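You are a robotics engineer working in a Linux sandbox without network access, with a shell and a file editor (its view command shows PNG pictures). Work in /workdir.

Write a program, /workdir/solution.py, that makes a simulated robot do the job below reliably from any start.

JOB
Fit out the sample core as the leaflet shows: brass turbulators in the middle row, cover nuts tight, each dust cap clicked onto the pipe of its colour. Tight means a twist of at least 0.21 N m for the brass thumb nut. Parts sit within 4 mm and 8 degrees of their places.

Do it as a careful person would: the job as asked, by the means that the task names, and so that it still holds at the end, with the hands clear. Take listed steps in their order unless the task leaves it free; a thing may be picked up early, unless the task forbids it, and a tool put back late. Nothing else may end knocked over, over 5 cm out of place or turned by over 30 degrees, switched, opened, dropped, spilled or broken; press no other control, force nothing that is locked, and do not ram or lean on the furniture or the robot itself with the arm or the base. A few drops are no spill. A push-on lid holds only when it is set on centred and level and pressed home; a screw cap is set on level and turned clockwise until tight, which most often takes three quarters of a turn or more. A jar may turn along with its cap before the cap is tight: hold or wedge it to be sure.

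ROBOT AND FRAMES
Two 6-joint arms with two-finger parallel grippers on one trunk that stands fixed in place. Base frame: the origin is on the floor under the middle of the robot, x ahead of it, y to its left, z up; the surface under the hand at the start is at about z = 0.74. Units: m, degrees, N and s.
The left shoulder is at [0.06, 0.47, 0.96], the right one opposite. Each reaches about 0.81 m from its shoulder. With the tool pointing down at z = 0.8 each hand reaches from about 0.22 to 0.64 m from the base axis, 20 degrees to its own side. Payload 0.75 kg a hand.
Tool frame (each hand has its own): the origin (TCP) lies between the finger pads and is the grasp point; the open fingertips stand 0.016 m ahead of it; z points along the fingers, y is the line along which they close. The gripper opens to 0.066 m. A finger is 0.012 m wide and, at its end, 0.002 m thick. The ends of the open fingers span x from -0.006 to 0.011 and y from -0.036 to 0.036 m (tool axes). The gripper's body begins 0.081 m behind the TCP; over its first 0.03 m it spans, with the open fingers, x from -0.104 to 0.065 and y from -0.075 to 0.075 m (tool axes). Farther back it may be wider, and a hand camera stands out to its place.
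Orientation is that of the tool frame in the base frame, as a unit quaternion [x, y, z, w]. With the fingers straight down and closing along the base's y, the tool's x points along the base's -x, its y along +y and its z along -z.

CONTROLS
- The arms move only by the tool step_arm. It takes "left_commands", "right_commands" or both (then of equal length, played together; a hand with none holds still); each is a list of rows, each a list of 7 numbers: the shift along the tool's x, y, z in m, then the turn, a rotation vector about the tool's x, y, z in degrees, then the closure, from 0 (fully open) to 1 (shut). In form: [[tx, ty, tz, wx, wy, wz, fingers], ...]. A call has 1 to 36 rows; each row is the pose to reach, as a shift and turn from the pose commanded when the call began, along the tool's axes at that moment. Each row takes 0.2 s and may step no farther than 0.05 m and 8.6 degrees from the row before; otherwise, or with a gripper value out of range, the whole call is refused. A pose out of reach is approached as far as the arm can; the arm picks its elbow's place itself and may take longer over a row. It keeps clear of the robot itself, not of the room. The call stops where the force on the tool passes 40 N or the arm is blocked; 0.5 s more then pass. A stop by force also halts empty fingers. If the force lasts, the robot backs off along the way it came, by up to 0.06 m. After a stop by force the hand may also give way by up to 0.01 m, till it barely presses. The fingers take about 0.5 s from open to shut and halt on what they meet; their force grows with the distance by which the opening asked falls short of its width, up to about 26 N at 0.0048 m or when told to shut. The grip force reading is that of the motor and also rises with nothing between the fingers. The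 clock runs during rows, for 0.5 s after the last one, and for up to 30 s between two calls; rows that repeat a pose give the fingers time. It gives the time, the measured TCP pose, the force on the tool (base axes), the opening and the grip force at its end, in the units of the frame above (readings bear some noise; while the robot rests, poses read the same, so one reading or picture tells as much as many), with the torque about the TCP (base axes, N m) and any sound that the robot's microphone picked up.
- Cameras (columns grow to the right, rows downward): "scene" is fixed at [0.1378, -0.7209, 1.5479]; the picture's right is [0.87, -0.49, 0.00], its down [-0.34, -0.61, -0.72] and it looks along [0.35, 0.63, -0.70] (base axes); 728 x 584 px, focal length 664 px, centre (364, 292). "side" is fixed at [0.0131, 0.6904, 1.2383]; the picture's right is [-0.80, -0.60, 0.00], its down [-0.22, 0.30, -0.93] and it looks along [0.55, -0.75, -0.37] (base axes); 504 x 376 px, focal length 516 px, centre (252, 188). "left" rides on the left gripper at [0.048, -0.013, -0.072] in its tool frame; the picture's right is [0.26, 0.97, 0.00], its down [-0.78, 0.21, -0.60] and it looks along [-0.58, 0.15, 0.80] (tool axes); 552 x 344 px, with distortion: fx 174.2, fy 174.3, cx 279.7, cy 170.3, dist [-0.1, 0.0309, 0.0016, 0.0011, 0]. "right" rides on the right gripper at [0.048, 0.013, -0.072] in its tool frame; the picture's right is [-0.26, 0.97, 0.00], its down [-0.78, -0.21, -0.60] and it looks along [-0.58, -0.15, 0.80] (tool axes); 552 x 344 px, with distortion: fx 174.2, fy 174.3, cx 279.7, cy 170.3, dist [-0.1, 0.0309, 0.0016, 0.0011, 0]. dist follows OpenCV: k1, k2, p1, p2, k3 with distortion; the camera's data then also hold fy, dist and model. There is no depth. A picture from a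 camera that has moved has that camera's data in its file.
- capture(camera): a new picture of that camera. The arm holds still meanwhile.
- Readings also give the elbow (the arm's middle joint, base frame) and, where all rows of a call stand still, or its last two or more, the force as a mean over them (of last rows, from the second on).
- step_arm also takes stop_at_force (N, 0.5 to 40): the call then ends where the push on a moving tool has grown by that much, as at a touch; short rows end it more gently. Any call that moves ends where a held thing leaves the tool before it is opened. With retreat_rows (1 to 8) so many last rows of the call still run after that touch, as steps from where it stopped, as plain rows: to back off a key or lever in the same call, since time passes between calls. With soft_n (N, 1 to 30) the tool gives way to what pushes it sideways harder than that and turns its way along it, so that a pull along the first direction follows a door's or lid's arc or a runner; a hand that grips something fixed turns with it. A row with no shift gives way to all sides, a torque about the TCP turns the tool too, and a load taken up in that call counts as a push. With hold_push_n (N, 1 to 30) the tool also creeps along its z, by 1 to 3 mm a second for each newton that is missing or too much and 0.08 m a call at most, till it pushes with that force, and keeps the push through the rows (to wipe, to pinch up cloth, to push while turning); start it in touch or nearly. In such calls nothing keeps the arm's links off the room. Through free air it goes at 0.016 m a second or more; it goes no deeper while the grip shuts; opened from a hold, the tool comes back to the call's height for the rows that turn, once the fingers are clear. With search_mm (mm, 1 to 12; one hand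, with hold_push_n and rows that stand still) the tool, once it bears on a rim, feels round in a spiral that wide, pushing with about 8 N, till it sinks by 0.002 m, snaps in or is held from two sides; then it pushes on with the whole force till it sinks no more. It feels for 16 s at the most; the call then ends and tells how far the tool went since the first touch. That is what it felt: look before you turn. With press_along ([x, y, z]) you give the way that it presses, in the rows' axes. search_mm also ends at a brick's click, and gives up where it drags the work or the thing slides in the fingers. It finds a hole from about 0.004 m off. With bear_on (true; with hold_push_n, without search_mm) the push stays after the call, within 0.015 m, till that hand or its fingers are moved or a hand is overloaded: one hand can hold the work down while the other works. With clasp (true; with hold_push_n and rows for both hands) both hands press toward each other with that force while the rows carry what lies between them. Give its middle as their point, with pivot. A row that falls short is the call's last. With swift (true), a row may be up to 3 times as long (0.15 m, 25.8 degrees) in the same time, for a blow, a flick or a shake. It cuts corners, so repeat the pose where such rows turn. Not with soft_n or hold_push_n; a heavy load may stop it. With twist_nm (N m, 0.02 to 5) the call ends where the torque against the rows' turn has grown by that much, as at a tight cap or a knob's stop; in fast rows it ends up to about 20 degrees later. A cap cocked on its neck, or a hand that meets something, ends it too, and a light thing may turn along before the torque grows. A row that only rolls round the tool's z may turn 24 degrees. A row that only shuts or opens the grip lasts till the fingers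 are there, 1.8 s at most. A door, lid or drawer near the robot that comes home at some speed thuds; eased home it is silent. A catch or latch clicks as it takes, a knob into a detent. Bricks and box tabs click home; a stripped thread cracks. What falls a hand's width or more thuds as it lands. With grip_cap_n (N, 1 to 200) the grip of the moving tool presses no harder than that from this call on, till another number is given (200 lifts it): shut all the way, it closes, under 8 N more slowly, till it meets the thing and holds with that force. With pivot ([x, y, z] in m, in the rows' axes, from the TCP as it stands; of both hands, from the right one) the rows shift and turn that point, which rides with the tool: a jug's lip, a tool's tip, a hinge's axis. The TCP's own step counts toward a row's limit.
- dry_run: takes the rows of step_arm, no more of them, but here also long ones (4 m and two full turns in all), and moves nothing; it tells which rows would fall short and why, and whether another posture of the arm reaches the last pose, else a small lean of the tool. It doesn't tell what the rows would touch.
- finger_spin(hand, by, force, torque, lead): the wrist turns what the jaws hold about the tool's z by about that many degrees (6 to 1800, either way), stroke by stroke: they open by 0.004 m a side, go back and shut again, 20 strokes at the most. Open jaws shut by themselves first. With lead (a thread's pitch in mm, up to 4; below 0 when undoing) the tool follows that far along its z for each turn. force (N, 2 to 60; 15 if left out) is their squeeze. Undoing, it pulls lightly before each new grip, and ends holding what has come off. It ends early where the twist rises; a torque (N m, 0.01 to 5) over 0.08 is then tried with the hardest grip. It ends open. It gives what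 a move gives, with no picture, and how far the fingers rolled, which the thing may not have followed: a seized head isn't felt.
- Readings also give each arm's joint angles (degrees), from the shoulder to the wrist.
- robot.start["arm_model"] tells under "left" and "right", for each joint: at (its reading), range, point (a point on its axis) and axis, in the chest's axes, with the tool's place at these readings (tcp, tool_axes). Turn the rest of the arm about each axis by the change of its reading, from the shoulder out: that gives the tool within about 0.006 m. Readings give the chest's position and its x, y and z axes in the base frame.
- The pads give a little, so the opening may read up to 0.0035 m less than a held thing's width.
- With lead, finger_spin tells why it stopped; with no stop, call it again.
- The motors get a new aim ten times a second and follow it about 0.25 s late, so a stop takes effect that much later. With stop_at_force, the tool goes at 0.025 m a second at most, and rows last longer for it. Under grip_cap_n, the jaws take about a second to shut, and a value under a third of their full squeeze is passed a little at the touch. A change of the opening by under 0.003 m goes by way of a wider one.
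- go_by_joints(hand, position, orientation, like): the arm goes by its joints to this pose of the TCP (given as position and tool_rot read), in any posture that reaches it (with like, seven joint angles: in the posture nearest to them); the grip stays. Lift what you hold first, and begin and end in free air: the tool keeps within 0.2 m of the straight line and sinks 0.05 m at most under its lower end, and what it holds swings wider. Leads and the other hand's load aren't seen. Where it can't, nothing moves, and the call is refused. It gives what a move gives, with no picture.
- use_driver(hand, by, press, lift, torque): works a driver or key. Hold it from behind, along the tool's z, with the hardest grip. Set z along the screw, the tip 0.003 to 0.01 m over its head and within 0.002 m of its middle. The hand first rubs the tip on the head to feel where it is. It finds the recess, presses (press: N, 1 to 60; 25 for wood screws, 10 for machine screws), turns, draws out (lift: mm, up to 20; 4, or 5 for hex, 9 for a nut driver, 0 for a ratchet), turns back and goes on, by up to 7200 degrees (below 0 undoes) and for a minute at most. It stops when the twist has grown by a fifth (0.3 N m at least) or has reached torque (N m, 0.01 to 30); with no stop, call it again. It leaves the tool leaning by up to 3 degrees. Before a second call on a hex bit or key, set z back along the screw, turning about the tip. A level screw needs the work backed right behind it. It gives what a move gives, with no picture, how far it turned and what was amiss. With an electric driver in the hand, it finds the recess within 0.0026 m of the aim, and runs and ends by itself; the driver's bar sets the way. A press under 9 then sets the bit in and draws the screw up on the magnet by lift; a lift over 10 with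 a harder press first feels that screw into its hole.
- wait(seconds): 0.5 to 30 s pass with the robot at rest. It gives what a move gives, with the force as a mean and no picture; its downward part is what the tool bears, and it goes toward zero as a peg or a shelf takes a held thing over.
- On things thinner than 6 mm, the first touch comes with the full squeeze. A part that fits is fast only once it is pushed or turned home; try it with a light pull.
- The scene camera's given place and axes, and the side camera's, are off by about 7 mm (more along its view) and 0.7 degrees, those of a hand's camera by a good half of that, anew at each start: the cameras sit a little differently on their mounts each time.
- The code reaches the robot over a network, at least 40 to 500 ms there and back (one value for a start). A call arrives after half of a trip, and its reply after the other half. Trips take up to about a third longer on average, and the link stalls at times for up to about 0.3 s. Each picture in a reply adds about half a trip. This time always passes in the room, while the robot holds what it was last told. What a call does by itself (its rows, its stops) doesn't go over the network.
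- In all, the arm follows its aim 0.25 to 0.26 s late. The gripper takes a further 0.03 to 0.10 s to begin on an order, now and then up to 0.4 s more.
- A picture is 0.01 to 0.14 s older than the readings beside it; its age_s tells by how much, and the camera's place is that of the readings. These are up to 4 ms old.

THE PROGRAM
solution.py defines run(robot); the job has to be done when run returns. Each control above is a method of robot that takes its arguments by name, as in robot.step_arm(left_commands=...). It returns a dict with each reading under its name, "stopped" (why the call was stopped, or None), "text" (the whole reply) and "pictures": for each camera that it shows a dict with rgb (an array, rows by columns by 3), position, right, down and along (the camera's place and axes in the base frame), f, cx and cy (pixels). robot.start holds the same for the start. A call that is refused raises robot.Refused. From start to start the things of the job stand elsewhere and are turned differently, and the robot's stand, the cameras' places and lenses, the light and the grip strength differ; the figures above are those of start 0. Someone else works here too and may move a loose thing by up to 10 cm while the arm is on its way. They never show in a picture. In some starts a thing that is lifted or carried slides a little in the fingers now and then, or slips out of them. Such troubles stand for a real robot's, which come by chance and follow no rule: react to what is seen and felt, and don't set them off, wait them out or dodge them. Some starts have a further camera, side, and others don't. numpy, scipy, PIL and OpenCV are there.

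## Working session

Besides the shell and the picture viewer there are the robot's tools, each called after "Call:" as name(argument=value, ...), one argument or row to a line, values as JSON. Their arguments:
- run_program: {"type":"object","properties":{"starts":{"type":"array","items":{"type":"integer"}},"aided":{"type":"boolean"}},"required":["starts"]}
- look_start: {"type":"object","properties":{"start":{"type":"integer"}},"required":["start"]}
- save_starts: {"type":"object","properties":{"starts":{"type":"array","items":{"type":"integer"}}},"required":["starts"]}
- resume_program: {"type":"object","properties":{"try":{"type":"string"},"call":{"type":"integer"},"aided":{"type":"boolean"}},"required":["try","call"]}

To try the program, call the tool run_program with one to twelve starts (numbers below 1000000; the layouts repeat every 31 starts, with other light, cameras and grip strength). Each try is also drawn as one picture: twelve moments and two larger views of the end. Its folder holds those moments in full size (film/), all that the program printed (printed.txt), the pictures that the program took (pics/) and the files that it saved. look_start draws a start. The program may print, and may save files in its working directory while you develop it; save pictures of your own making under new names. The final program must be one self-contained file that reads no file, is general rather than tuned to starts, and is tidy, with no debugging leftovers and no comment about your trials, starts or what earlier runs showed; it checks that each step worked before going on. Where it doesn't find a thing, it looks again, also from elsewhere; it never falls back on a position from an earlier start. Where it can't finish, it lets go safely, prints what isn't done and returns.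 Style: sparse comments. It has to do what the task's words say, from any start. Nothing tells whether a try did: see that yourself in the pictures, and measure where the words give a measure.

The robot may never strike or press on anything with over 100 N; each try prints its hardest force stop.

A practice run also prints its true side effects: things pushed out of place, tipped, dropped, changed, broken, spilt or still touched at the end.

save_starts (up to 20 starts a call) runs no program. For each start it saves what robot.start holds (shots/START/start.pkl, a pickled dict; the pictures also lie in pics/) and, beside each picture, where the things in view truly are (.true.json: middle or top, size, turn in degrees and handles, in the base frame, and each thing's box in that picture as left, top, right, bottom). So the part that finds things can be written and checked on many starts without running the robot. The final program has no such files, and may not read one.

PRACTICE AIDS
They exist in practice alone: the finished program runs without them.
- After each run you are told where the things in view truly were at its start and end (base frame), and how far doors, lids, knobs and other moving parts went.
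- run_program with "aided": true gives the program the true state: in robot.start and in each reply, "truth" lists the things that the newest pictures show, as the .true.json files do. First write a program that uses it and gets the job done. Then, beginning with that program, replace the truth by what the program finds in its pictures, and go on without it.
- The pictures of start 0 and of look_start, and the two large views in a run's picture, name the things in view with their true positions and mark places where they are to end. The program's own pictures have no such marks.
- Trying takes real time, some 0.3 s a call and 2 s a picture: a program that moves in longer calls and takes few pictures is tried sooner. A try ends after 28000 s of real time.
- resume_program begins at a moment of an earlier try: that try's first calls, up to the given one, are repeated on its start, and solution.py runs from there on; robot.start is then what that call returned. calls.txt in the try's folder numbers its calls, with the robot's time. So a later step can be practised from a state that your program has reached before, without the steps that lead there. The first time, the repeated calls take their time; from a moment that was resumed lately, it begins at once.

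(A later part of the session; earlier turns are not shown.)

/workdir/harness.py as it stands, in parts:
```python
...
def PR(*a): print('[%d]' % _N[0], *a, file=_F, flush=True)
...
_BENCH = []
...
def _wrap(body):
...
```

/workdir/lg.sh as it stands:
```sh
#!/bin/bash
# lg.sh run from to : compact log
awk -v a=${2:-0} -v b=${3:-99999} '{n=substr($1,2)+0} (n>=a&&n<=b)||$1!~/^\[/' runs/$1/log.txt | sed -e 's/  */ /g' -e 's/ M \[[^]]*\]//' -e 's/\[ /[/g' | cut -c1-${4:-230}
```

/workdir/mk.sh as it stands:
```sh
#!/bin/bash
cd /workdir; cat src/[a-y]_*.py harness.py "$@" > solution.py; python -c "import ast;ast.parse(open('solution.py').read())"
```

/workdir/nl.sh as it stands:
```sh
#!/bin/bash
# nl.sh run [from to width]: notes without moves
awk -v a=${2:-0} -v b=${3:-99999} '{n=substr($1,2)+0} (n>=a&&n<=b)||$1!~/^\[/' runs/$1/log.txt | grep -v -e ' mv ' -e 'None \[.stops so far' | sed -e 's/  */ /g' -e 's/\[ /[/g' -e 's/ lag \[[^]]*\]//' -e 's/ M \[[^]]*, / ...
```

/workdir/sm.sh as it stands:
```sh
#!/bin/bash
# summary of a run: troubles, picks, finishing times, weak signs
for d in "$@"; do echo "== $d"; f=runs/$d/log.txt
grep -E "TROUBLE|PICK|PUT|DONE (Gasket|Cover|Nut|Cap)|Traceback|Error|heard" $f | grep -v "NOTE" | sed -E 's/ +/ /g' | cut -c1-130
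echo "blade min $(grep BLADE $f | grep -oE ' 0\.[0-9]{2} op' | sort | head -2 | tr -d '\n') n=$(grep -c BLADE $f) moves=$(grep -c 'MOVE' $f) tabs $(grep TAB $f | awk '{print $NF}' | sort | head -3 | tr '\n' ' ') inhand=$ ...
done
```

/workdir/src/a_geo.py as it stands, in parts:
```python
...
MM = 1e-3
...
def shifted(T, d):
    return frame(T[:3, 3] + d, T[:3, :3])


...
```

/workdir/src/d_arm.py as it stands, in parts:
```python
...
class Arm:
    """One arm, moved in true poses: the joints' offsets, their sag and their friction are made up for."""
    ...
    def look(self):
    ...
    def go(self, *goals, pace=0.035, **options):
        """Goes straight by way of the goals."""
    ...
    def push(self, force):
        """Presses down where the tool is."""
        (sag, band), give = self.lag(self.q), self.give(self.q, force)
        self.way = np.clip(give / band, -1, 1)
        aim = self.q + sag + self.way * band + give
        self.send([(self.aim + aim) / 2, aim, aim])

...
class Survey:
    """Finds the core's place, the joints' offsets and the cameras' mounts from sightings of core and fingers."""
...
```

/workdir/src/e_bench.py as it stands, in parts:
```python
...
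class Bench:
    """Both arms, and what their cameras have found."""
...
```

Call:
run_program(
  starts=[25,3,5,7,11,12,15,18,19,20,22,29],
  aided=true,
)

```text
start 25: the program ran to its end; ended at 1572 s after 715 calls; force stops 0; side effects: none; picture: runs/040_start25/film.png
truly, at the start (base frame, m): steel turbulator middle [0.464, 0.305, 0.786], turned -93.0 degrees; steel turbulator middle [0.472, 0.226, 0.786], turned -84.0 degrees; steel turbulator middle [0.509, 0.31, 0.786], turned -75.0 degrees; steel turbulator middle [0.513, 0.27, 0.786], turned -93.0 degrees; steel turbulator middle [0.559, 0.275, 0.786], turned -84.0 degrees; steel turbulator middle [0.563, 0.235, 0.786], turned -75.0 degrees; steel turbulator middle [0.601, 0.319, 0.786], turned -93.0 degrees; steel turbulator middle [0.605, 0.279, 0.786], turned -84.0 degrees; brass turbulator middle [0.468, 0.265, 0.786], turned -75.0 degrees; brass turbulator middle [0.517, 0.23, 0.786], turned -93.0 degrees; brass turbulator middle [0.555, 0.315, 0.786], turned -84.0 degrees; header gasket middle [0.557, -0.317, 0.757], turned -102.0 degrees; header cover middle [0.734, -0.293, 0.765], turned -93.0 degrees; brass thumb nut middle [0.291, -0.086, 0.747], turned -125.0 degrees; brass thumb nut middle [0.478, -0.156, 0.747], turned -121.0 degrees; red dust cap middle [0.398, 0.036, 0.748], turned 58.0 degrees
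truly, at the end (base frame, m): steel turbulator middle [0.566, -0.076, 0.788], turned -65.0 degrees; steel turbulator middle [0.566, 0.038, 0.788], turned -40.0 degrees; steel turbulator middle [0.566, -0.039, 0.788], turned -60.0 degrees; steel turbulator middle [0.503, -0.076, 0.788], turned -63.0 degrees; steel turbulator middle [0.502, -0.038, 0.788], turned -60.0 degrees; steel turbulator middle [0.502, 0.038, 0.788], turned -60.0 degrees; brass turbulator middle [0.534, -0.058, 0.788], turned -65.0 degrees; brass turbulator middle [0.534, -0.019, 0.788], turned -62.0 degrees; brass turbulator middle [0.535, 0.02, 0.788], turned -42.0 degrees; header gasket middle [0.535, -0.02, 0.813], turned -90.0 degrees; header cover middle [0.536, -0.019, 0.839], turned -90.0 degrees; brass thumb nut middle [0.535, -0.105, 0.847], turned -114.0 degrees; brass thumb nut middle [0.535, 0.065, 0.847], turned -67.0 degrees; red dust cap middle [0.535, 0.115, 0.811], turned 62.0 degrees; blue dust cap middle [0.535, -0.155, 0.811], turned -174.0 degrees; turbulator stand middle [0.533, 0.276, 0.775], turned -84.0 degrees
The core is fitted out.

start 3: the program ran to its end; ended at 1340 s after 664 calls; force stops 0; side effects: none; picture: runs/040_start3/film.png
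truly, at the start (base frame, m): steel turbulator middle [0.481, 0.258, 0.786], turned -104.0 degrees; steel turbulator middle [0.474, 0.178, 0.786], turned -95.0 degrees; steel turbulator middle [0.527, 0.254, 0.786], turned -86.0 degrees; steel turbulator middle [0.523, 0.214, 0.786], turned -104.0 degrees; steel turbulator middle [0.569, 0.21, 0.786], turned -95.0 degrees; steel turbulator middle [0.566, 0.17, 0.786], turned -86.0 degrees; steel turbulator middle [0.618, 0.246, 0.786], turned -104.0 degrees; steel turbulator middle [0.615, 0.207, 0.786], turned -95.0 degrees; brass turbulator middle [0.478, 0.218, 0.786], turned -86.0 degrees; brass turbulator middle [0.52, 0.174, 0.786], turned -104.0 degrees; brass turbulator middle [0.573, 0.25, 0.786], turned -95.0 degrees; header gasket middle [0.462, -0.296, 0.757], turned -81.0 degrees; header cover middle [0.667, -0.319, 0.765], turned -80.0 degrees; brass thumb nut middle [0.363, -0.038, 0.747], turned 89.0 degrees; brass thumb nut middle [0.421, -0.107, 0.747], turned -120.0 degrees; red dust cap middle [0.406, -0.015, 0.748], turned -82.0 degrees
truly, at the end (base frame, m): steel turbulator middle [0.567, -0.001, 0.788], turned -62.0 degrees; steel turbulator middle [0.567, 0.039, 0.788], turned -41.0 degrees; steel turbulator middle [0.568, -0.076, 0.788], turned -69.0 degrees; steel turbulator middle [0.567, -0.038, 0.788], turned -69.0 degrees; steel turbulator middle [0.503, -0.076, 0.788], turned -66.0 degrees; steel turbulator middle [0.503, -0.037, 0.788], turned -59.0 degrees; steel turbulator middle [0.504, -0.001, 0.788], turned -67.0 degrees; steel turbulator middle [0.504, 0.038, 0.788], turned -67.0 degrees; brass turbulator middle [0.535, -0.019, 0.788], turned -60.0 degrees; brass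 turbulator middle [0.535, -0.056, 0.788], turned -68.0 degrees; brass turbulator middle [0.535, 0.02, 0.788], turned -42.0 degrees; header gasket middle [0.535, -0.02, 0.813], turned -90.0 degrees; header cover middle [0.536, -0.019, 0.839], turned -90.0 degrees; brass thumb nut middle [0.535, 0.065, 0.847], turned 119.0 degrees; brass thumb nut middle [0.535, -0.105, 0.847], turned -84.0 degrees; red dust cap middle [0.535, 0.115, 0.811], turned -70.0 degrees
The core is fitted out.

start 5: the program ran to its end; ended at 1342 s after 673 calls; force stops 0; side effects: none; picture: runs/040_start5/film.png
truly, at the start (base frame, m): steel turbulator middle [0.421, 0.255, 0.786], turned -67.0 degrees; steel turbulator middle [0.463, 0.187, 0.786], turned -58.0 degrees; steel turbulator middle [0.46, 0.279, 0.786], turned -49.0 degrees; steel turbulator middle [0.481, 0.245, 0.786], turned -67.0 degrees; steel turbulator middle [0.52, 0.269, 0.786], turned -58.0 degrees; steel turbulator middle [0.541, 0.235, 0.786], turned -49.0 degrees; steel turbulator middle [0.539, 0.327, 0.786], turned -67.0 degrees; steel turbulator middle [0.56, 0.293, 0.786], turned -58.0 degrees; brass turbulator middle [0.442, 0.221, 0.786], turned -49.0 degrees; brass turbulator middle [0.502, 0.211, 0.786], turned -67.0 degrees; brass turbulator middle [0.499, 0.303, 0.786], turned -58.0 degrees; header gasket middle [0.479, -0.307, 0.757], turned -99.0 degrees; header cover middle [0.663, -0.315, 0.765], turned -88.0 degrees; brass thumb nut middle [0.402, 0.011, 0.747], turned -110.0 degrees; brass thumb nut middle [0.421, -0.127, 0.747], turned -87.0 degrees; red dust cap middle [0.28, -0.001, 0.748], turned 57.0 degrees
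truly, at the end (base frame, m): steel turbulator middle [0.566, -0.077, 0.788], turned -61.0 degrees; steel turbulator middle [0.566, 0.0, 0.788], turned -58.0 degrees; steel turbulator middle [0.502, 0.036, 0.788], turned -63.0 degrees; header gasket middle [0.535, -0.02, 0.813], turned -90.0 degrees; header cover middle [0.535, -0.019, 0.839], turned -90.0 degrees; brass thumb nut middle [0.535, -0.105, 0.847], turned -85.0 degrees; brass thumb nut middle [0.535, 0.065, 0.847], turned -34.0 degrees; red dust cap middle [0.535, 0.115, 0.811], turned 90.0 degrees; blue dust cap middle [0.535, -0.155, 0.811], turned -120.0 degrees; turbulator stand middle [0.495, 0.261, 0.775], turned -58.0 degrees; gasket rest middle [0.479, -0.307, 0.748], turned -99.0 degrees
The core is fitted out.

start 7: the program ran to its end; ended at 1842 s after 762 calls; force stops 0; side effects: none; picture: runs/040_start7/film.png
truly, at the start (base frame, m): steel turbulator middle [0.427, 0.247, 0.786], turned -94.0 degrees; steel turbulator middle [0.434, 0.167, 0.786], turned -85.0 degrees; steel turbulator middle [0.473, 0.251, 0.786], turned -76.0 degrees; steel turbulator middle [0.476, 0.211, 0.786], turned -94.0 degrees; steel turbulator middle [0.522, 0.215, 0.786], turned -85.0 degrees; steel turbulator middle [0.525, 0.175, 0.786], turned -76.0 degrees; steel turbulator middle [0.564, 0.258, 0.786], turned -94.0 degrees; steel turbulator middle [0.568, 0.219, 0.786], turned -85.0 degrees; brass turbulator middle [0.43, 0.207, 0.786], turned -76.0 degrees; brass turbulator middle [0.48, 0.171, 0.786], turned -94.0 degrees; brass turbulator middle [0.519, 0.255, 0.786], turned -85.0 degrees; header gasket middle [0.496, -0.368, 0.757], turned -86.0 degrees; header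 cover middle [0.676, -0.354, 0.765], turned -104.0 degrees; brass thumb nut middle [0.339, -0.327, 0.747], turned -63.0 degrees; brass thumb nut middle [0.372, -0.176, 0.747], turned -115.0 degrees; red dust cap middle [0.399, -0.086, 0.748], turned -86.0 degrees
truly, at the end (base frame, m): steel turbulator middle [0.502, -0.013, 0.788], turned -57.0 degrees; brass turbulator middle [0.534, -0.031, 0.788], turned -42.0 degrees; header gasket middle [0.536, -0.07, 0.813], turned -90.0 degrees; header cover middle [0.536, -0.069, 0.839], turned -90.0 degrees; brass thumb nut middle [0.535, 0.015, 0.847], turned 36.0 degrees; brass thumb nut middle [0.535, -0.155, 0.847], turned -87.0 degrees; red dust cap middle [0.535, 0.065, 0.811], turned -68.0 degrees; blue dust cap middle [0.535, -0.205, 0.811], turned -73.0 degrees; gasket rest middle [0.496, -0.368, 0.748], turned -86.0 degrees; turbulator stand middle [0.498, 0.216, 0.775], turned -86.0 degrees
The core is fitted out.

start 11: the program ran to its end; ended at 1523 s after 738 calls; force stops 0; side effects: none; picture: runs/040_start11/film.png
truly, at the start (base frame, m): steel turbulator middle [0.423, 0.361, 0.786], turned -88.0 degrees; steel turbulator middle [0.438, 0.283, 0.786], turned -79.0 degrees; steel turbulator middle [0.469, 0.37, 0.786], turned -70.0 degrees; steel turbulator middle [0.476, 0.33, 0.786], turned -88.0 degrees; steel turbulator middle [0.521, 0.339, 0.786], turned -79.0 degrees; steel turbulator middle [0.529, 0.299, 0.786], turned -70.0 degrees; steel turbulator middle [0.559, 0.386, 0.786], turned -88.0 degrees; steel turbulator middle [0.566, 0.347, 0.786], turned -79.0 degrees; brass turbulator middle [0.431, 0.322, 0.786], turned -70.0 degrees; brass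 turbulator middle [0.483, 0.291, 0.786], turned -88.0 degrees; brass turbulator middle [0.514, 0.378, 0.786], turned -79.0 degrees; header gasket middle [0.462, -0.247, 0.757], turned -65.0 degrees; header cover middle [0.651, -0.244, 0.765], turned -93.0 degrees; brass thumb nut middle [0.411, 0.022, 0.747], turned -128.0 degrees; brass thumb nut middle [0.413, -0.085, 0.747], turned -78.0 degrees; red dust cap middle [0.393, 0.091, 0.748], turned -63.0 degrees
truly, at the end (base frame, m): steel turbulator middle [0.567, -0.025, 0.788], turned -60.0 degrees; steel turbulator middle [0.567, 0.013, 0.788], turned -52.0 degrees; steel turbulator middle [0.502, 0.012, 0.788], turned -58.0 degrees; steel turbulator middle [0.567, 0.05, 0.788], turned -56.0 degrees; steel turbulator middle [0.502, -0.026, 0.788], turned -64.0 degrees; steel turbulator middle [0.567, 0.087, 0.788], turned -51.0 degrees; steel turbulator middle [0.502, 0.088, 0.788], turned -61.0 degrees; steel turbulator middle [0.503, 0.049, 0.788], turned -64.0 degrees; brass turbulator middle [0.534, -0.007, 0.788], turned -55.0 degrees; brass turbulator middle [0.534, 0.031, 0.788], turned -59.0 degrees; brass turbulator middle [0.534, 0.067, 0.788], turned -69.0 degrees; header gasket middle [0.535, 0.029, 0.813], turned -90.0 degrees; header cover middle [0.534, 0.031, 0.839], turned -90.0 degrees; brass thumb nut middle [0.535, -0.055, 0.847], turned -89.0 degrees; brass thumb nut middle [0.535, 0.115, 0.847], turned -7.0 degrees; red dust cap middle [0.535, 0.165, 0.811], turned -66.0 degrees
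The core is fitted out.

start 12: the program ran to its end; ended at 1348 s after 691 calls; force stops 1, the hardest at 40 N; side effects: none; picture: runs/040_start12/film.png
truly, at the start (base frame, m): steel turbulator middle [0.377, 0.329, 0.786], turned -98.0 degrees; steel turbulator middle [0.378, 0.249, 0.786], turned -89.0 degrees; steel turbulator middle [0.423, 0.33, 0.786], turned -80.0 degrees; steel turbulator middle [0.423, 0.29, 0.786], turned -98.0 degrees; steel turbulator middle [0.469, 0.291, 0.786], turned -89.0 degrees; steel turbulator middle [0.47, 0.251, 0.786], turned -80.0 degrees; steel turbulator middle [0.515, 0.332, 0.786], turned -98.0 degrees; steel turbulator middle [0.515, 0.292, 0.786], turned -89.0 degrees; brass turbulator middle [0.377, 0.289, 0.786], turned -80.0 degrees; brass turbulator middle [0.424, 0.25, 0.786], turned -98.0 degrees; brass turbulator middle [0.469, 0.331, 0.786], turned -89.0 degrees; header gasket middle [0.376, -0.205, 0.757], turned -87.0 degrees; header cover middle [0.667, -0.256, 0.765], turned -95.0 degrees; brass thumb nut middle [0.413, -0.048, 0.747], turned -116.0 degrees; brass thumb nut middle [0.368, 0.108, 0.747], turned -106.0 degrees; red dust cap middle [0.369, 0.045, 0.748], turned 0.0 degrees
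truly, at the end (base frame, m): steel turbulator middle [0.502, 0.05, 0.788], turned -61.0 degrees; steel turbulator middle [0.567, 0.012, 0.788], turned -53.0 degrees; steel turbulator middle [0.567, -0.025, 0.788], turned -60.0 degrees; steel turbulator middle [0.566, 0.088, 0.788], turned -53.0 degrees; steel turbulator middle [0.502, 0.011, 0.788], turned -54.0 degrees; steel turbulator middle [0.568, 0.05, 0.788], turned -50.0 degrees; steel turbulator middle [0.502, 0.088, 0.788], turned -61.0 degrees; steel turbulator middle [0.502, -0.026, 0.788], turned -66.0 degrees; brass turbulator middle [0.533, 0.03, 0.788], turned -58.0 degrees; brass turbulator middle [0.534, -0.007, 0.788], turned -61.0 degrees; brass turbulator middle [0.534, 0.069, 0.788], turned -59.0 degrees; header gasket middle [0.535, 0.029, 0.813], turned -90.0 degrees; header cover middle [0.536, 0.031, 0.839], turned -90.0 degrees; brass thumb nut middle [0.535, 0.115, 0.847], turned -78.0 degrees; brass thumb nut middle [0.535, -0.055, 0.847], turned -87.0 degrees; red dust cap middle [0.535, 0.165, 0.811], turned 1.0 degrees
The core is fitted out.

start 15: the program ran to its end; ended at 1628 s after 727 calls; force stops 0; side effects: none; picture: runs/040_start15/film.png
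truly, at the start (base frame, m): steel turbulator middle [0.513, 0.305, 0.786], turned -116.0 degrees; steel turbulator middle [0.489, 0.229, 0.786], turned -107.0 degrees; steel turbulator middle [0.557, 0.291, 0.786], turned -98.0 degrees; steel turbulator middle [0.545, 0.253, 0.786], turned -116.0 degrees; steel turbulator middle [0.589, 0.239, 0.786], turned -107.0 degrees; steel turbulator middle [0.577, 0.201, 0.786], turned -98.0 degrees; steel turbulator middle [0.645, 0.264, 0.786], turned -116.0 degrees; steel turbulator middle [0.633, 0.226, 0.786], turned -107.0 degrees; brass turbulator middle [0.501, 0.267, 0.786], turned -98.0 degrees; brass turbulator middle [0.533, 0.215, 0.786], turned -116.0 degrees; brass turbulator middle [0.601, 0.277, 0.786], turned -107.0 degrees; header gasket middle [0.522, -0.324, 0.757], turned -82.0 degrees; header cover middle [0.683, -0.334, 0.765], turned -89.0 degrees; brass thumb nut middle [0.544, -0.171, 0.747], turned -117.0 degrees; brass thumb nut middle [0.374, -0.009, 0.747], turned -1.0 degrees; red dust cap middle [0.465, -0.077, 0.748], turned -75.0 degrees
truly, at the end (base frame, m): steel turbulator middle [0.617, -0.076, 0.788], turned 68.0 degrees; steel turbulator middle [0.616, 0.035, 0.788], turned 144.0 degrees; steel turbulator middle [0.618, -0.038, 0.788], turned -55.0 degrees; steel turbulator middle [0.618, 0.0, 0.788], turned -46.0 degrees; steel turbulator middle [0.552, -0.076, 0.788], turned -67.0 degrees; steel turbulator middle [0.553, -0.038, 0.788], turned -61.0 degrees; steel turbulator middle [0.554, 0.0, 0.788], turned -64.0 degrees; steel turbulator middle [0.553, 0.037, 0.788], turned -67.0 degrees; brass turbulator middle [0.585, -0.058, 0.788], turned -70.0 degrees; brass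 turbulator middle [0.586, -0.02, 0.788], turned -58.0 degrees; brass turbulator middle [0.585, 0.019, 0.788], turned -39.0 degrees; header gasket middle [0.584, -0.02, 0.813], turned -90.0 degrees; header cover middle [0.586, -0.019, 0.839], turned -90.0 degrees; brass thumb nut middle [0.585, 0.065, 0.847], turned -123.0 degrees; brass thumb nut middle [0.585, -0.105, 0.847], turned 29.0 degrees; red dust cap middle [0.585, 0.115, 0.811], turned -66.0 degrees
The core is fitted out.

start 18: the program ran to its end; ended at 1395 s after 701 calls; force stops 0; side effects: none; picture: runs/040_start18/film.png
truly, at the start (base frame, m): steel turbulator middle [0.479, 0.34, 0.786], turned -102.0 degrees; steel turbulator middle [0.476, 0.26, 0.786], turned -93.0 degrees; steel turbulator middle [0.525, 0.338, 0.786], turned -84.0 degrees; steel turbulator middle [0.524, 0.298, 0.786], turned -102.0 degrees; steel turbulator middle [0.57, 0.296, 0.786], turned -93.0 degrees; steel turbulator middle [0.568, 0.256, 0.786], turned -84.0 degrees; steel turbulator middle [0.617, 0.334, 0.786], turned -102.0 degrees; steel turbulator middle [0.615, 0.294, 0.786], turned -93.0 degrees; brass turbulator middle [0.478, 0.3, 0.786], turned -84.0 degrees; brass turbulator middle [0.522, 0.258, 0.786], turned -102.0 degrees; brass turbulator middle [0.571, 0.336, 0.786], turned -93.0 degrees; header gasket middle [0.366, -0.214, 0.757], turned -82.0 degrees; header cover middle [0.679, -0.277, 0.765], turned -123.0 degrees; brass thumb nut middle [0.381, 0.126, 0.747], turned -3.0 degrees; brass thumb nut middle [0.521, -0.131, 0.747], turned 173.0 degrees; red dust cap middle [0.429, 0.048, 0.748], turned -67.0 degrees
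truly, at the end (base frame, m): steel turbulator middle [0.502, 0.012, 0.788], turned -68.0 degrees; steel turbulator middle [0.566, 0.088, 0.788], turned -52.0 degrees; header gasket middle [0.535, 0.03, 0.813], turned -90.0 degrees; header cover middle [0.535, 0.03, 0.839], turned -90.0 degrees; brass thumb nut middle [0.535, -0.055, 0.847], turned 40.0 degrees; brass thumb nut middle [0.535, 0.115, 0.847], turned -178.0 degrees; red dust cap middle [0.535, 0.165, 0.811], turned -76.0 degrees; blue dust cap middle [0.535, -0.105, 0.811], turned 34.0 degrees; turbulator stand middle [0.546, 0.3, 0.775], turned -92.0 degrees; gasket rest middle [0.366, -0.214, 0.748], turned -82.0 degrees
The core is fitted out.

start 19: the program ran to its end; ended at 1628 s after 839 calls; force stops 0; side effects: none; picture: runs/040_start19/film.png
truly, at the start (base frame, m): steel turbulator middle [0.385, 0.226, 0.786], turned -75.0 degrees; steel turbulator middle [0.417, 0.152, 0.786], turned -66.0 degrees; steel turbulator middle [0.427, 0.244, 0.786], turned -57.0 degrees; steel turbulator middle [0.443, 0.207, 0.786], turned -75.0 degrees; steel turbulator middle [0.485, 0.226, 0.786], turned -66.0 degrees; steel turbulator middle [0.501, 0.189, 0.786], turned -57.0 degrees; steel turbulator middle [0.512, 0.281, 0.786], turned -75.0 degrees; steel turbulator middle [0.528, 0.244, 0.786], turned -66.0 degrees; brass turbulator middle [0.401, 0.189, 0.786], turned -57.0 degrees; brass turbulator middle [0.459, 0.171, 0.786], turned -75.0 degrees; brass turbulator middle [0.469, 0.262, 0.786], turned -66.0 degrees; header gasket middle [0.39, -0.348, 0.757], turned -58.0 degrees; header cover middle [0.669, -0.359, 0.765], turned -102.0 degrees; brass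 thumb nut middle [0.442, -0.091, 0.747], turned -84.0 degrees; brass thumb nut middle [0.346, -0.064, 0.747], turned -77.0 degrees; red dust cap middle [0.466, 0.073, 0.748], turned -67.0 degrees
truly, at the end (base frame, m): steel turbulator middle [0.504, -0.051, 0.788], turned -70.0 degrees; steel turbulator middle [0.505, -0.088, 0.788], turned -74.0 degrees; steel turbulator middle [0.567, -0.05, 0.788], turned -40.0 degrees; brass turbulator middle [0.535, -0.031, 0.788], turned -35.0 degrees; header gasket middle [0.535, -0.071, 0.813], turned -90.0 degrees; header cover middle [0.536, -0.069, 0.839], turned -90.0 degrees; brass thumb nut middle [0.535, 0.015, 0.847], turned -60.0 degrees; brass thumb nut middle [0.535, -0.155, 0.847], turned -58.0 degrees; red dust cap middle [0.535, 0.065, 0.811], turned -147.0 degrees; blue dust cap middle [0.535, -0.205, 0.811], turned -134.0 degrees; gasket rest middle [0.39, -0.348, 0.748], turned -58.0 degrees; turbulator stand middle [0.462, 0.221, 0.775], turned -67.0 degrees
Trying again: a part slipped from the right hand
Trying again: the blue cap is on its pipe, but no click was heard
Trying again: the blue cap is on its pipe, but no click was heard
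blue cap: the blue cap is on its pipe, but no click was heard
Not done: blue cap

start 20: the program ran to its end; ended at 1580 s after 737 calls; force stops 0; side effects: none; picture: runs/040_start20/film.png
truly, at the start (base frame, m): steel turbulator middle [0.505, 0.31, 0.786], turned -106.0 degrees; steel turbulator middle [0.495, 0.23, 0.786], turned -97.0 degrees; steel turbulator middle [0.55, 0.304, 0.786], turned -88.0 degrees; steel turbulator middle [0.546, 0.265, 0.786], turned -106.0 degrees; steel turbulator middle [0.591, 0.259, 0.786], turned -97.0 degrees; steel turbulator middle [0.587, 0.219, 0.786], turned -88.0 degrees; steel turbulator middle [0.642, 0.293, 0.786], turned -106.0 degrees; steel turbulator middle [0.637, 0.254, 0.786], turned -97.0 degrees; brass turbulator middle [0.5, 0.27, 0.786], turned -88.0 degrees; brass turbulator middle [0.541, 0.225, 0.786], turned -106.0 degrees; brass turbulator middle [0.596, 0.299, 0.786], turned -97.0 degrees; header gasket middle [0.401, -0.247, 0.757], turned -94.0 degrees; header cover middle [0.694, -0.239, 0.765], turned -105.0 degrees; brass thumb nut middle [0.379, -0.05, 0.747], turned 43.0 degrees; brass thumb nut middle [0.545, -0.16, 0.747], turned -13.0 degrees; red dust cap middle [0.442, -0.027, 0.748], turned -94.0 degrees
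truly, at the end (base frame, m): steel turbulator middle [0.567, -0.025, 0.788], turned -59.0 degrees; steel turbulator middle [0.567, 0.011, 0.788], turned -47.0 degrees; steel turbulator middle [0.502, 0.013, 0.788], turned -56.0 degrees; steel turbulator middle [0.568, 0.088, 0.788], turned -52.0 degrees; steel turbulator middle [0.502, -0.026, 0.788], turned -65.0 degrees; steel turbulator middle [0.566, 0.05, 0.788], turned -50.0 degrees; steel turbulator middle [0.502, 0.05, 0.788], turned -69.0 degrees; steel turbulator middle [0.503, 0.089, 0.788], turned -67.0 degrees; brass turbulator middle [0.535, 0.032, 0.788], turned -53.0 degrees; brass turbulator middle [0.535, -0.007, 0.788], turned -60.0 degrees; brass turbulator middle [0.535, 0.069, 0.788], turned -64.0 degrees; header gasket middle [0.535, 0.03, 0.813], turned -90.0 degrees; header cover middle [0.536, 0.031, 0.839], turned -90.0 degrees; brass thumb nut middle [0.535, -0.055, 0.847], turned 98.0 degrees; brass thumb nut middle [0.535, 0.115, 0.847], turned -39.0 degrees; red dust cap middle [0.535, 0.165, 0.811], turned -100.0 degrees
Trying again: a part slipped from the right hand
Trying again: the thumb nut is not as it was seen
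The core is fitted out.

start 22: the program ran to its end; ended at 1389 s after 700 calls; force stops 0; side effects: none; picture: runs/040_start22/film.png
truly, at the start (base frame, m): steel turbulator middle [0.447, 0.245, 0.786], turned -70.0 degrees; steel turbulator middle [0.486, 0.175, 0.786], turned -61.0 degrees; steel turbulator middle [0.487, 0.267, 0.786], turned -52.0 degrees; steel turbulator middle [0.507, 0.232, 0.786], turned -70.0 degrees; steel turbulator middle [0.547, 0.255, 0.786], turned -61.0 degrees; steel turbulator middle [0.567, 0.22, 0.786], turned -52.0 degrees; steel turbulator middle [0.568, 0.312, 0.786], turned -70.0 degrees; steel turbulator middle [0.587, 0.277, 0.786], turned -61.0 degrees; brass turbulator middle [0.467, 0.21, 0.786], turned -52.0 degrees; brass turbulator middle [0.526, 0.197, 0.786], turned -70.0 degrees; brass turbulator middle [0.528, 0.29, 0.786], turned -61.0 degrees; header gasket middle [0.47, -0.287, 0.757], turned -88.0 degrees; header cover middle [0.632, -0.311, 0.765], turned -94.0 degrees; brass thumb nut middle [0.25, -0.148, 0.747], turned -55.0 degrees; brass thumb nut middle [0.376, -0.075, 0.747], turned -103.0 degrees; red dust cap middle [0.348, -0.192, 0.748], turned 108.0 degrees
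truly, at the end (base frame, m): steel turbulator middle [0.566, -0.038, 0.788], turned -61.0 degrees; steel turbulator middle [0.503, -0.038, 0.788], turned -59.0 degrees; header gasket middle [0.534, -0.021, 0.813], turned -90.0 degrees; header cover middle [0.535, -0.019, 0.839], turned -90.0 degrees; brass thumb nut middle [0.535, 0.065, 0.847], turned 50.0 degrees; brass thumb nut middle [0.535, -0.105, 0.847], turned -97.0 degrees; red dust cap middle [0.535, 0.115, 0.811], turned 98.0 degrees; blue dust cap middle [0.535, -0.155, 0.811], turned -111.0 degrees; gasket rest middle [0.47, -0.287, 0.748], turned -88.0 degrees; turbulator stand middle [0.525, 0.246, 0.775], turned -60.0 degrees
The core is fitted out.

start 29: the program ran to its end; ended at 1292 s after 638 calls; force stops 0; side effects: none; picture: runs/040_start29/film.png
truly, at the start (base frame, m): steel turbulator middle [0.409, 0.318, 0.786], turned -112.0 degrees; steel turbulator middle [0.391, 0.24, 0.786], turned -103.0 degrees; steel turbulator middle [0.454, 0.308, 0.786], turned -94.0 degrees; steel turbulator middle [0.445, 0.269, 0.786], turned -112.0 degrees; steel turbulator middle [0.49, 0.259, 0.786], turned -103.0 degrees; steel turbulator middle [0.481, 0.22, 0.786], turned -94.0 degrees; steel turbulator middle [0.544, 0.287, 0.786], turned -112.0 degrees; steel turbulator middle [0.535, 0.248, 0.786], turned -103.0 degrees; brass turbulator middle [0.4, 0.279, 0.786], turned -94.0 degrees; brass turbulator middle [0.436, 0.23, 0.786], turned -112.0 degrees; brass turbulator middle [0.499, 0.298, 0.786], turned -103.0 degrees; header gasket middle [0.404, -0.251, 0.757], turned -88.0 degrees; header cover middle [0.644, -0.327, 0.765], turned -80.0 degrees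; brass thumb nut middle [0.4, -0.002, 0.747], turned -100.0 degrees; brass thumb nut middle [0.457, -0.026, 0.747], turned 50.0 degrees; red dust cap middle [0.327, -0.044, 0.748], turned -95.0 degrees
truly, at the end (base frame, m): steel turbulator middle [0.566, -0.076, 0.788], turned -61.0 degrees; steel turbulator middle [0.566, 0.037, 0.788], turned -41.0 degrees; steel turbulator middle [0.566, -0.038, 0.788], turned -69.0 degrees; steel turbulator middle [0.565, -0.001, 0.788], turned -68.0 degrees; steel turbulator middle [0.503, -0.076, 0.788], turned -70.0 degrees; steel turbulator middle [0.503, -0.038, 0.788], turned -63.0 degrees; steel turbulator middle [0.502, 0.036, 0.788], turned -64.0 degrees; steel turbulator middle [0.502, 0.0, 0.788], turned -61.0 degrees; brass turbulator middle [0.535, -0.019, 0.788], turned -54.0 degrees; brass turbulator middle [0.534, -0.058, 0.788], turned -65.0 degrees; brass turbulator middle [0.534, 0.019, 0.788], turned -41.0 degrees; header gasket middle [0.535, -0.02, 0.813], turned -90.0 degrees; header cover middle [0.536, -0.019, 0.839], turned -90.0 degrees; brass thumb nut middle [0.535, -0.105, 0.847], turned -76.0 degrees; brass thumb nut middle [0.535, 0.065, 0.847], turned 56.0 degrees; red dust cap middle [0.535, 0.115, 0.811], turned -75.0 degrees
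Trying again: the blue cap is out of reach
Trying again: the blue cap is out of reach
blue cap: the blue cap is out of reach
Not done: blue cap
```

```bash
cd /workdir; ./sm.sh 040_start19 040_start29 040_start20; ./nl.sh 040_start19 745 839 170 | grep -v "SIGHT.*None" | head -50; grep -h "force\|blocked" runs/040_start12/log.txt | grep -v "mv " | head
```

```text
== 040_start19
[329] DONE Gasket t 568.4 []
[343] TROUBLE Slipped('a part slipped from the right hand')
[383] DONE Cover t 642.4 []
[383] PICK thumb nut right [350.59 -60.37 749.75] t0 yaw 0 lean 6 az 55
[515] DONE Nut t 989.1 []
[515] PICK thumb nut left [446.88 -88.65 749.75] t0 yaw -0 lean 48 az -35
[675] DONE Nut t 1406.7 []
[677] PICK red cap left [471.28 72.06 748.5 ] t0 yaw -0 lean 48 az 16
[705] >> step_arm None ['heard: snap']
[710] DONE Cap t 1456.6 []
[712] PICK blue cap right [395.17 24.49 748.5 ] t0 yaw -0 lean 15 az 56
[796] TROUBLE Trouble('the blue cap is on its pipe, but no click was heard')
[798] PRINT Trying again: the blue cap is on its pipe, but no click was heard
[816] TROUBLE Trouble('the blue cap is on its pipe, but no click was heard')
[818] PRINT Trying again: the blue cap is on its pipe, but no click was heard
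[836] TROUBLE Trouble('the blue cap is on its pipe, but no click was heard')
[838] PRINT blue cap: the blue cap is on its pipe, but no click was heard
blade min  0.73 op 0.79 op n=12 moves=12 tabs 0.78 0.79 0.87  inhand=13 first=2 slip=12
== 040_start29
[282] DONE Gasket t 464.1 []
[317] DONE Cover t 508.8 []
[317] PICK thumb nut right [406. -2.62 749.75] t0 yaw 0 lean 21 az 53
[450] DONE Nut t 844.1 []
[450] PICK thumb nut left [463.03 -27.75 749.75] t0 yaw -0 lean 36 az -11
[593] DONE Nut t 1225.5 []
[595] PICK red cap left [332.09 -46.12 748.5 ] t0 yaw 0 lean 18 az -62
[624] >> step_arm None ['heard: snap']
[629] DONE Cap t 1270.8 []
[631] TROUBLE Trouble('the blue cap is out of reach')
[633] TROUBLE Trouble('the blue cap is out of reach')
[635] TROUBLE Trouble('the blue cap is out of reach')
blade min  0.72 op 0.84 op n=11 moves=11 tabs 0.75 0.82 0.85  inhand=12 first=2 slip=2
== 040_start20
[289] DONE Gasket t 494.9 []
[330] DONE Cover t 565.1 []
[330] PICK thumb nut right [379.62 -47.41 749.75] t0 yaw 0 lean 39 az 23
[469] DONE Nut t 978.7 []
[469] PICK thumb nut right [ 548.32 -156.3 749.75] t0 yaw -0 lean 18 az 40
[478] PUT [290. -40. 749.75] t0 yaw 0 lean 18 az 0
[479] >> step_arm stopped in row 19 (right hand): the held thing left the tool; the commanded pose is now the measured one ['heard
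[480] TROUBLE Slipped('a part slipped from the right hand')
[484] PICK thumb nut left [296.52 -58.43 749.75] t0 yaw 0 lean 12 az -66
[487] TROUBLE Slipped('the thumb nut is not as it was seen')
[491] PICK thumb nut left [295.36 -58.32 745.25] t2 yaw 0 lean -36 az 80
[501] PUT [290. -40. 753.8] t1 yaw -100 lean 54 az 260
[513] PICK thumb nut right [293.69 -39.42 753.8 ] t1 yaw -100 lean 54 az 80
[524] PUT [290. -40. 749.75] t0 yaw -70 lean -36 az 290
[534] PICK thumb nut left [290. -40. 749.75] t0 yaw 290 lean 12 az -21
[669] DONE Nut t 1473.0 []
[671] PICK red cap left [443.23 -23.3 748.5 ] t0 yaw -0 lean 27 az -27
[695] >> step_arm None ['heard: snap']
[700] DONE Cap t 1519.8 []
[702] PICK blue cap right [415.17 142.5 748.5 ] t0 yaw 0 lean 45 az 50
[731] >> step_arm None ['heard: snap']
[736] DONE Cap t 1575.3 []
blade min  0.82 op 0.82 op n=11 moves=11 tabs 0.76 0.81 0.82  inhand=13 first=2 slip=4
[745] HOVER [538.25 -203.9 839.35] [0.14 0.01 -0.22 -0.01 0.37 0. ] [(29, 1.0), (28, 1.0)]
[745] APPEARS [-0.59 -0.07 2.56 0.3 0.28 0.04] 102 0.81
[752] NOTE docked [-0.02 -0.02 2.01] op 22.1 Fo [2. 1. 2.] Mz [0.0] []
[754] NOTE slip [-0.75 -0.35 -1.4 ] op 22.1 Fo [-5. -3. 1.] Mz [0.01] []
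[756] NOTE slip [-0.03 -0.13 -2.43] op 22.1 Fo [0. 0. 3.] Mz [0.03] []
[758] NOTE slip [-0.34 -0.49 -2.41] op 22.1 Fo [-6. -4. 1.] Mz [0.03] []
[760] NOTE slip [-0.59 0.13 -1.76] op 22.1 Fo [-5. -3. 1.] Mz [-0.03] []
[762] NOTE slip [0.61 0.06 -3.78] op 22.1 Fo [-3. -2. -0.] Mz [0.01] []
[764] NOTE on [0.76 0.29 -8.52] op 22.1 Fo [2. -0. 3.] Mz [0.03] []
[766] NOTE press 8 [0.27 -0.37 -10.69] op 22.1 Fo [10. 6. 3.] Mz [-0.03] []
[768] NOTE press 12 [0.34 -0.19 -13.12] op 22.1 Fo [10. 5. 5.] Mz [0.01] []
[770] NOTE press 16 [0.83 -0.08 -14.64] op 22.1 Fo [4. 2. 11.] Mz [0.01] []
[772] NOTE press 20 [1.16 0.2 -14.97] op 22.1 Fo [3. 1. 17.] Mz [-0.01] []
[774] NOTE press 24 [1.25 0.13 -15.28] op 22.1 Fo [4. 2. 22.] Mz [0.0] []
[776] NOTE eased [1.26 0.2 -15.43] op 22.1 Fo [-2. -2. 3.] Mz [0.0] []
[785] NOTE press 10 [-0.28 -1.29 -5.18] op 0.2 Fo [4. 1. 14.] Mz [0.0] []
[787] NOTE press 16 [-0.32 -1.32 -5.07] op 0.2 Fo [3. 1. 16.] Mz [-0.09] []
[789] NOTE press 22 [-0.27 -1.21 -5.13] op 0.2 Fo [9. 4. 22.] Mz [-0.06] []
[791] NOTE press 28 [-0.46 -1.18 -4.91] op 0.2 Fo [4. 2. 22.] Mz [-0.04] []
[793] NOTE press 34 [-0.52 -1.21 -4.96] op 0.2 Fo [7. 4. 26.] Mz [-0.1] []
[795] NOTE eased [-0.35 -1.25 -5.09] op 0.2 Fo [3. 1. 4.] Mz [0.01] []
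[796] TROUBLE Trouble('the blue cap is on its pipe, but no click was heard')
[798] PRINT Trying again: the blue cap is on its pipe, but no click was heard
[805] NOTE press 10 [0.44 -0.26 -4.96] op 0.2 Fo [4. 3. 14.] Mz [0.0] []
[807] NOTE press 16 [0.34 -0.12 -4.93] op 0.2 Fo [5. 4. 16.] Mz [-0.05] []
[809] NOTE press 22 [0.44 -0.18 -5.08] op 0.2 Fo [11. 4. 22.] Mz [-0.04] []
[811] NOTE press 28 [0.41 -0.2 -5.08] op 0.2 Fo [12. 6. 26.] Mz [-0.04] []
[813] NOTE press 34 [0.56 -0.08 -5.34] op 0.2 Fo [14. 7. 30.] Mz [-0.1] []
[815] NOTE eased [0.71 -0.25 -4.75] op 0.2 Fo [-2. -2. 3.] Mz [0.03] []
[816] TROUBLE Trouble('the blue cap is on its pipe, but no click was heard')
[818] PRINT Trying again: the blue cap is on its pipe, but no click was heard
[825] NOTE press 10 [-1.19 -0.04 -4.96] op 0.2 Fo [7. 4. 14.] Mz [0.0] []
[827] NOTE press 16 [-0.97 0.08 -5.09] op 0.2 Fo [7. 4. 18.] Mz [-0.02] []
[829] NOTE press 22 [-1.06 0.02 -5.16] op 0.2 Fo [9. 5. 22.] Mz [0.0] []
[831] NOTE press 28 [-1.15 0.2 -5.04] op 0.2 Fo [13. 7. 27.] Mz [-0.08] []
[833] NOTE press 34 [-1.07 0.17 -5.06] op 0.2 Fo [13. 6. 31.] Mz [-0.08] []
[835] NOTE eased [-0.95 0.04 -4.85] op 0.2 Fo [7. 3. 4.] Mz [0.05] []
[836] TROUBLE Trouble('the blue cap is on its pipe, but no click was heard')
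[838] PRINT blue cap: the blue cap is on its pipe, but no click was heard
[839] PRINT Not done: blue cap
[345]    >> step_arm stopped in row 3 (right hand): the force on the tool passed its limit at 40 N (the readings are from after the stop); the commanded pose is now the measured one ['stopped in row 3 (right hand): the force on the tool passed its limit at 40 N (the readings are from after the stop); the commanded pose is now the measured one']
```

```bash
cd /workdir; ls runs/040_start19; sed -n '735,780p' runs/040_start19/calls.txt | cut -c1-200; grep -n heard runs/040_start19/log.txt | cut -c1-200; ./nl.sh 040_start19 712 746 170; ./lg.sh 040_start12 338 352 230
```

```text
calls.txt
film
film.png
log.pkl
log.txt
pics
printed.txt
solution.py
735 1495.4 s capture
736 1500.8 s step_arm
737 1500.9 s capture
738 1506.2 s step_arm
739 1506.3 s capture
740 1511.7 s step_arm
741 1511.8 s capture
742 1517.5 s step_arm
743 1517.7 s capture
744 1520.2 s step_arm
745 1520.3 s capture
746 1521.8 s step_arm
747 1523.0 s step_arm
748 1524.0 s step_arm
749 1525.1 s step_arm
750 1526.1 s step_arm
751 1527.4 s step_arm
752 1527.5 s capture
753 1529.0 s step_arm
754 1529.1 s capture
755 1534.4 s step_arm
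756 1534.6 s capture
757 1539.9 s step_arm
758 1540.0 s capture
759 1545.4 s step_arm
760 1545.5 s capture
761 1551.2 s step_arm
762 1551.4 s capture
763 1553.1 s step_arm
764 1553.2 s capture
765 1554.5 s step_arm
766 1554.6 s capture
767 1555.9 s step_arm
768 1556.1 s capture
769 1557.3 s step_arm
770 1557.5 s capture
771 1559.0 s step_arm
772 1559.1 s capture
773 1560.5 s step_arm
774 1560.6 s capture
775 1561.9 s step_arm
776 1562.1 s capture
777 1563.6 s step_arm
778 1565.4 s step_arm
779 1566.7 s step_arm
780 1567.9 s step_arm
728:[705]    >> step_arm None ['heard: snap']
824:[796] TROUBLE Trouble('the blue cap is on its pipe, but no click was heard')
827:[798] PRINT Trying again: the blue cap is on its pipe, but no click was heard
846:[816] TROUBLE Trouble('the blue cap is on its pipe, but no click was heard')
849:[818] PRINT Trying again: the blue cap is on its pipe, but no click was heard
868:[836] TROUBLE Trouble('the blue cap is on its pipe, but no click was heard')
871:[838] PRINT blue cap: the blue cap is on its pipe, but no click was heard
[712] PICK blue cap right [395.17 24.49 748.5 ] t0 yaw -0 lean 15 az 56
[715] SIGHT blue cap [395.17 24.49] d 0.14 [47 31 -31 -11 -25 -24 -17 13 -19 -20] t0 yaw -0 [-0.7 -0.94] []
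[724] HOVER [537.73 -204.79 838.29] [0.36 0.13 -0.58 0.05 -0.1 0. ] [(28, 1.0), (28, 1.0)]
[724] APPEARS [0.99 1.19 0.69 0.09 0.02 -0.14] 97 0.83
[733] NOTE docked [0.48 -0.06 3.17] op 22.1 Fo [-5. -3. 1.] Mz [0.01] []
[735] NOTE slip [-0.67 -0.61 -1.22] op 22.1 Fo [2. 1. 2.] Mz [-0.02] []
[737] NOTE slip [-0.77 -1.24 -2.86] op 22.1 Fo [-5. -4. -0.] Mz [-0.02] []
[739] NOTE slip [-0.96 -0.69 -1.2 ] op 22.1 Fo [-4. -4. 1.] Mz [0.01] []
[741] NOTE slip [-1.01 -0.99 -1.08] op 22.1 Fo [-5. -4. 1.] Mz [-0.03] []
[743] NOTE slip [-0.82 -1.02 -1.4 ] op 22.1 Fo [-1. -2. 1.] Mz [0.01] []
[745] HOVER [538.25 -203.9 839.35] [0.14 0.01 -0.22 -0.01 0.37 0. ] [(29, 1.0), (28, 1.0)]
[745] APPEARS [-0.59 -0.07 2.56 0.3 0.28 0.04] 102 0.81
[338] mv r 2 [532.97 -56.06 886.51] q [30. 55. 41. 37. 73. -80.] lag [-0.18 -0.2 -1.57 0.38 0.48 0.29] F [-11.9 -5.6 0.2] op 26.2 28.0 t 518.9 
[339] mv r 3 [533.48 -54.85 880.49] q [30. 56. 41. 37. 72. -80.] lag [0.09 -0.43 -0.69 0.17 0.16 0.11] F [-4.4 -2.2 0.7] op 26.2 28.2 t 520.1 
[340] mv r 2 [533.65 -55.55 875.81] q [30. 56. 42. 37. 72. -80.] lag [0.12 -0.44 -0.67 0.25 0.16 0.15] F [2.8 0.7 1.1] op 26.2 28.0 t 521.0 
[341] mv r 2 [533.93 -55.14 874.92] q [30. 56. 42. 37. 72. -81.] lag [0.1 -0.39 -0.46 0.34 0.13 0.02] F [-0.5 -1.2 1.5] op 26.2 28.0 t 522.0 
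[342] mv r 2 [532.8 -55.36 871.23] q [30. 56. 43. 37. 71. -81.] lag [0.04 -0.23 -1.1 0.37 0.61 0.18] F [3.8 1.2 2. ] op 26.2 28.1 t 523.0 
[343] mv r 3 [534.57 -55.54 869.11] q [30. 56. 42. 37. 71. -81.] lag [-0.06 -0.53 -0.48 0.24 -0.09 0.27] F [0.3 1.3 0.9] op 26.2 27.8 t 524.2 
[344] NOTE docked [0.84 0.23 0.63] op 26.2 Fo [0. 1. 1.] lag [0.2 -0.22 0.23] [([537, -53, 857], -61.0, 1)]
[345] >> step_arm stopped in row 3 (right hand): the force on the tool passed its limit at 40 N (the readings are from after the stop); the commanded pose is now the measured one ['stopped in row 3 (right hand): the force on the t
[346] mv r 0 [532.61 -56.09 867.74] q [30. 56. 42. 37. 71. -81.] lag [0. -1.91 -0.3 0. -0.32 -0.01] F [4.3 2. 0.8] op 26.2 27.9 t 526.2 
[346] mv r 3 [532.61 -56.09 867.74] q [30. 56. 42. 37. 71. -81.] lag [0. -1.91 -0.3 0. -0.32 -0.01] F [4.3 2. 0.8] op 26.2 27.9 t 526.2 
[347] mv r 25 [528.86 -51.71 867.45] q [51. 56. 43. -34. 71. 77.] lag [0.33 0.17 -1.52 -0.28 0.75 0.23] F [-7.9 -11.3 1.7] op 26.2 28.2 t 531.8 
[348] NOTE first [0.4 -0.36 -0.8 ] op 26.2 Fo [-8. -11. 2.] lag [-0.23 0.78 0.21] [([535, -55, 855], 175.0, 0)]
[349] mv r 4 [529.15 -51.4 867.38] q [51. 57. 40. -34. 73. 77.] lag [0.41 0.28 -2.63 -0.41 0.24 -0.95] F [-15.4 -18.4 0.7] op 26.2 28.0 t 533.2 
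[350] mv r 4 [528.47 -52.03 867.54] q [51. 55. 45. -34. 69. 77.] lag [-0.09 -3.16 -0.05 -0.42 0.85 0.7 ] F [19.7 21.1 -5. ] op 26.2 27.7 t 534.6 
[351] mv r 4 [528.76 -51.69 867.38] q [51. 56. 43. -34. 71. 78.] lag [0.21 -0.25 -1.74 -0.33 0.75 -0.63] F [-7.3 -11.8 -2.6] op 26.2 28.0 t 536.0 
[352] NOTE span 0.6 [0.46 -0.42 -1.25] op 26.2 Fo [-7. -12. -3.] lag [-0.27 0.77 -0.67] [([535, -55, 855], 175.0, 0)]
```

```bash
cd /workdir; for r in 040_start3 040_start5 040_start7 040_start11 040_start19 040_start22 040_start18 040_start15; do echo == $r; grep -E "NOTE (slip|on|press|eased)|heard: " runs/$r/log.txt | sed -E 's/ +/ /g; s/op .*Fo/F/; s/Mz.*\(\[/(/; s/Mz.*//' | awk '{ if ($2==">>") printf "SNAP "; else {gsub(/[][]/,"",$0); split($0,a," F "); n=split(a[1],b," "); m=split(a[2],c," "); printf "%s:%s/%s ", (b[3]=="press"?b[4]:b[3]), b[n], c[3]; if (b[3]=="eased") print ""}}' | head -3; done
cat > x21.py <<'E'
def body(robot):
    L=_pk.load(open('/workdir/runs/040_start19/log.pkl','rb'))
    B=Bench.__new__(Bench);a=Arm(robot,'right');B.arms=[a];B.survey=Survey([a,a]);B.survey.core=L['core'];_BENCH.append(B)
    a.offset=L['arms']['right']['offset'];a.mount=L['arms']['right']['mount'];a.closure=1.
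    T=a.tool
    def nt(w):
        a.look();PR('N',w,(a.tool-T)[:3,3]*1e3,a.force,'op %.1f'%(a.opening*1e3),a.heard);a.heard=''
    for rep in range(2):
        for h in range(2,15,2):
            a.go(shifted(T,h*MM*Z),pace=.003,hold=1);nt('up %d'%h)
        a.go(shifted(T,7*MM*Z),pace=.003,hold=1);nt('down')
        for f in(4,8,12,16,20,24,0):
            a.push(f);nt('push %d'%f)
run=_wrap(body)
E
./mk.sh x21.py
```

```text
== 040_start3
slip:-2.49/2. slip:-5.01/-3. on:-11.88/3. 8:-12.15/7. 12:-12.38/12. SNAP 16:-13.36/12. eased:-13.16/-4. 
slip:-2.87/-1. slip:-7.32/1. on:-11.98/2. 8:-12.79/8. SNAP 12:-13.81/13. eased:-13.7/3. 
== 040_start5
slip:-1.71/2. slip:-4.01/-3. on:-9.23/1. 8:-11.89/1. SNAP 12:-14.03/10. eased:-13.89/4. 
slip:-2.77/-2. slip:-7.03/1. on:-12.52/2. SNAP 8:-13.65/5. eased:-13.73/-2. 
== 040_start7
slip:-1.46/1. slip:-6.37/-3. on:-11.84/3. 8:-12.15/9. SNAP 12:-13.15/14. eased:-13.38/-5. 
slip:-3.1/2. on:-10.07/2. 8:-11.31/3. 12:-12.36/10. SNAP 16:-13.13/10. eased:-13.56/-3. 
== 040_start11
slip:-1.45/3. slip:-3.77/-2. on:-9.33/2. 8:-12.59/5. SNAP 12:-13.99/14. eased:-13.7/-2. 
slip:-3.09/1. on:-10.22/2. 8:-12.58/5. SNAP 12:-13.63/9. eased:-13.59/2. 
== 040_start19
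slip:-0.49/8. slip:-4.43/1. on:-9.25/3. 8:-10.79/3. SNAP 12:-11.84/9. eased:-11.89/-3. 
slip:-1.22/2. slip:-2.86/-0. slip:-1.2/1. slip:-1.08/1. slip:-1.4/1. slip:-1.4/1. slip:-2.43/3. slip:-2.41/1. slip:-1.76/1. slip:-3.78/-0. on:-8.52/3. 8:-10.69/3. 12:-13.12/5. 16:-14.64/11. 20:-14.97/17. 24:-15.28/22. eased:-15.43/3. 
10:-5.18/14. 16:-5.07/16. 22:-5.13/22. 28:-4.91/22. 34:-4.96/26. eased:-5.09/4. 
== 040_start22
slip:-3.66/2. on:-11.7/4. SNAP 8:-12.65/8. eased:-12.7/2. 
slip:-1.57/3. slip:-4.94/1. on:-10.54/3. 8:-12.45/5. 12:-12.76/10. SNAP 16:-13.54/12. eased:-13.39/-2. 
== 040_start18
slip:-1.64/0. slip:-4.8/2. on:-10.59/3. 8:-12.25/3. 12:-13.41/9. SNAP 16:-14.58/12. eased:-14.42/0. 
slip:-0.8/4. slip:-5.78/0. on:-11.86/2. 8:-12.79/7. SNAP 12:-13.88/9. eased:-13.65/4. 
== 040_start15
slip:2.5/6. slip:2.4/8. slip:1.01/-1. slip:-8.08/-3. on:-9.93/6. SNAP 8:-11.32/13. eased:-11.35/4. 
slip:-2.22/5. slip:-5.14/2. on:-10.06/2. 8:-12.85/4. SNAP 12:-14.16/9. eased:-13.9/-0. 
```

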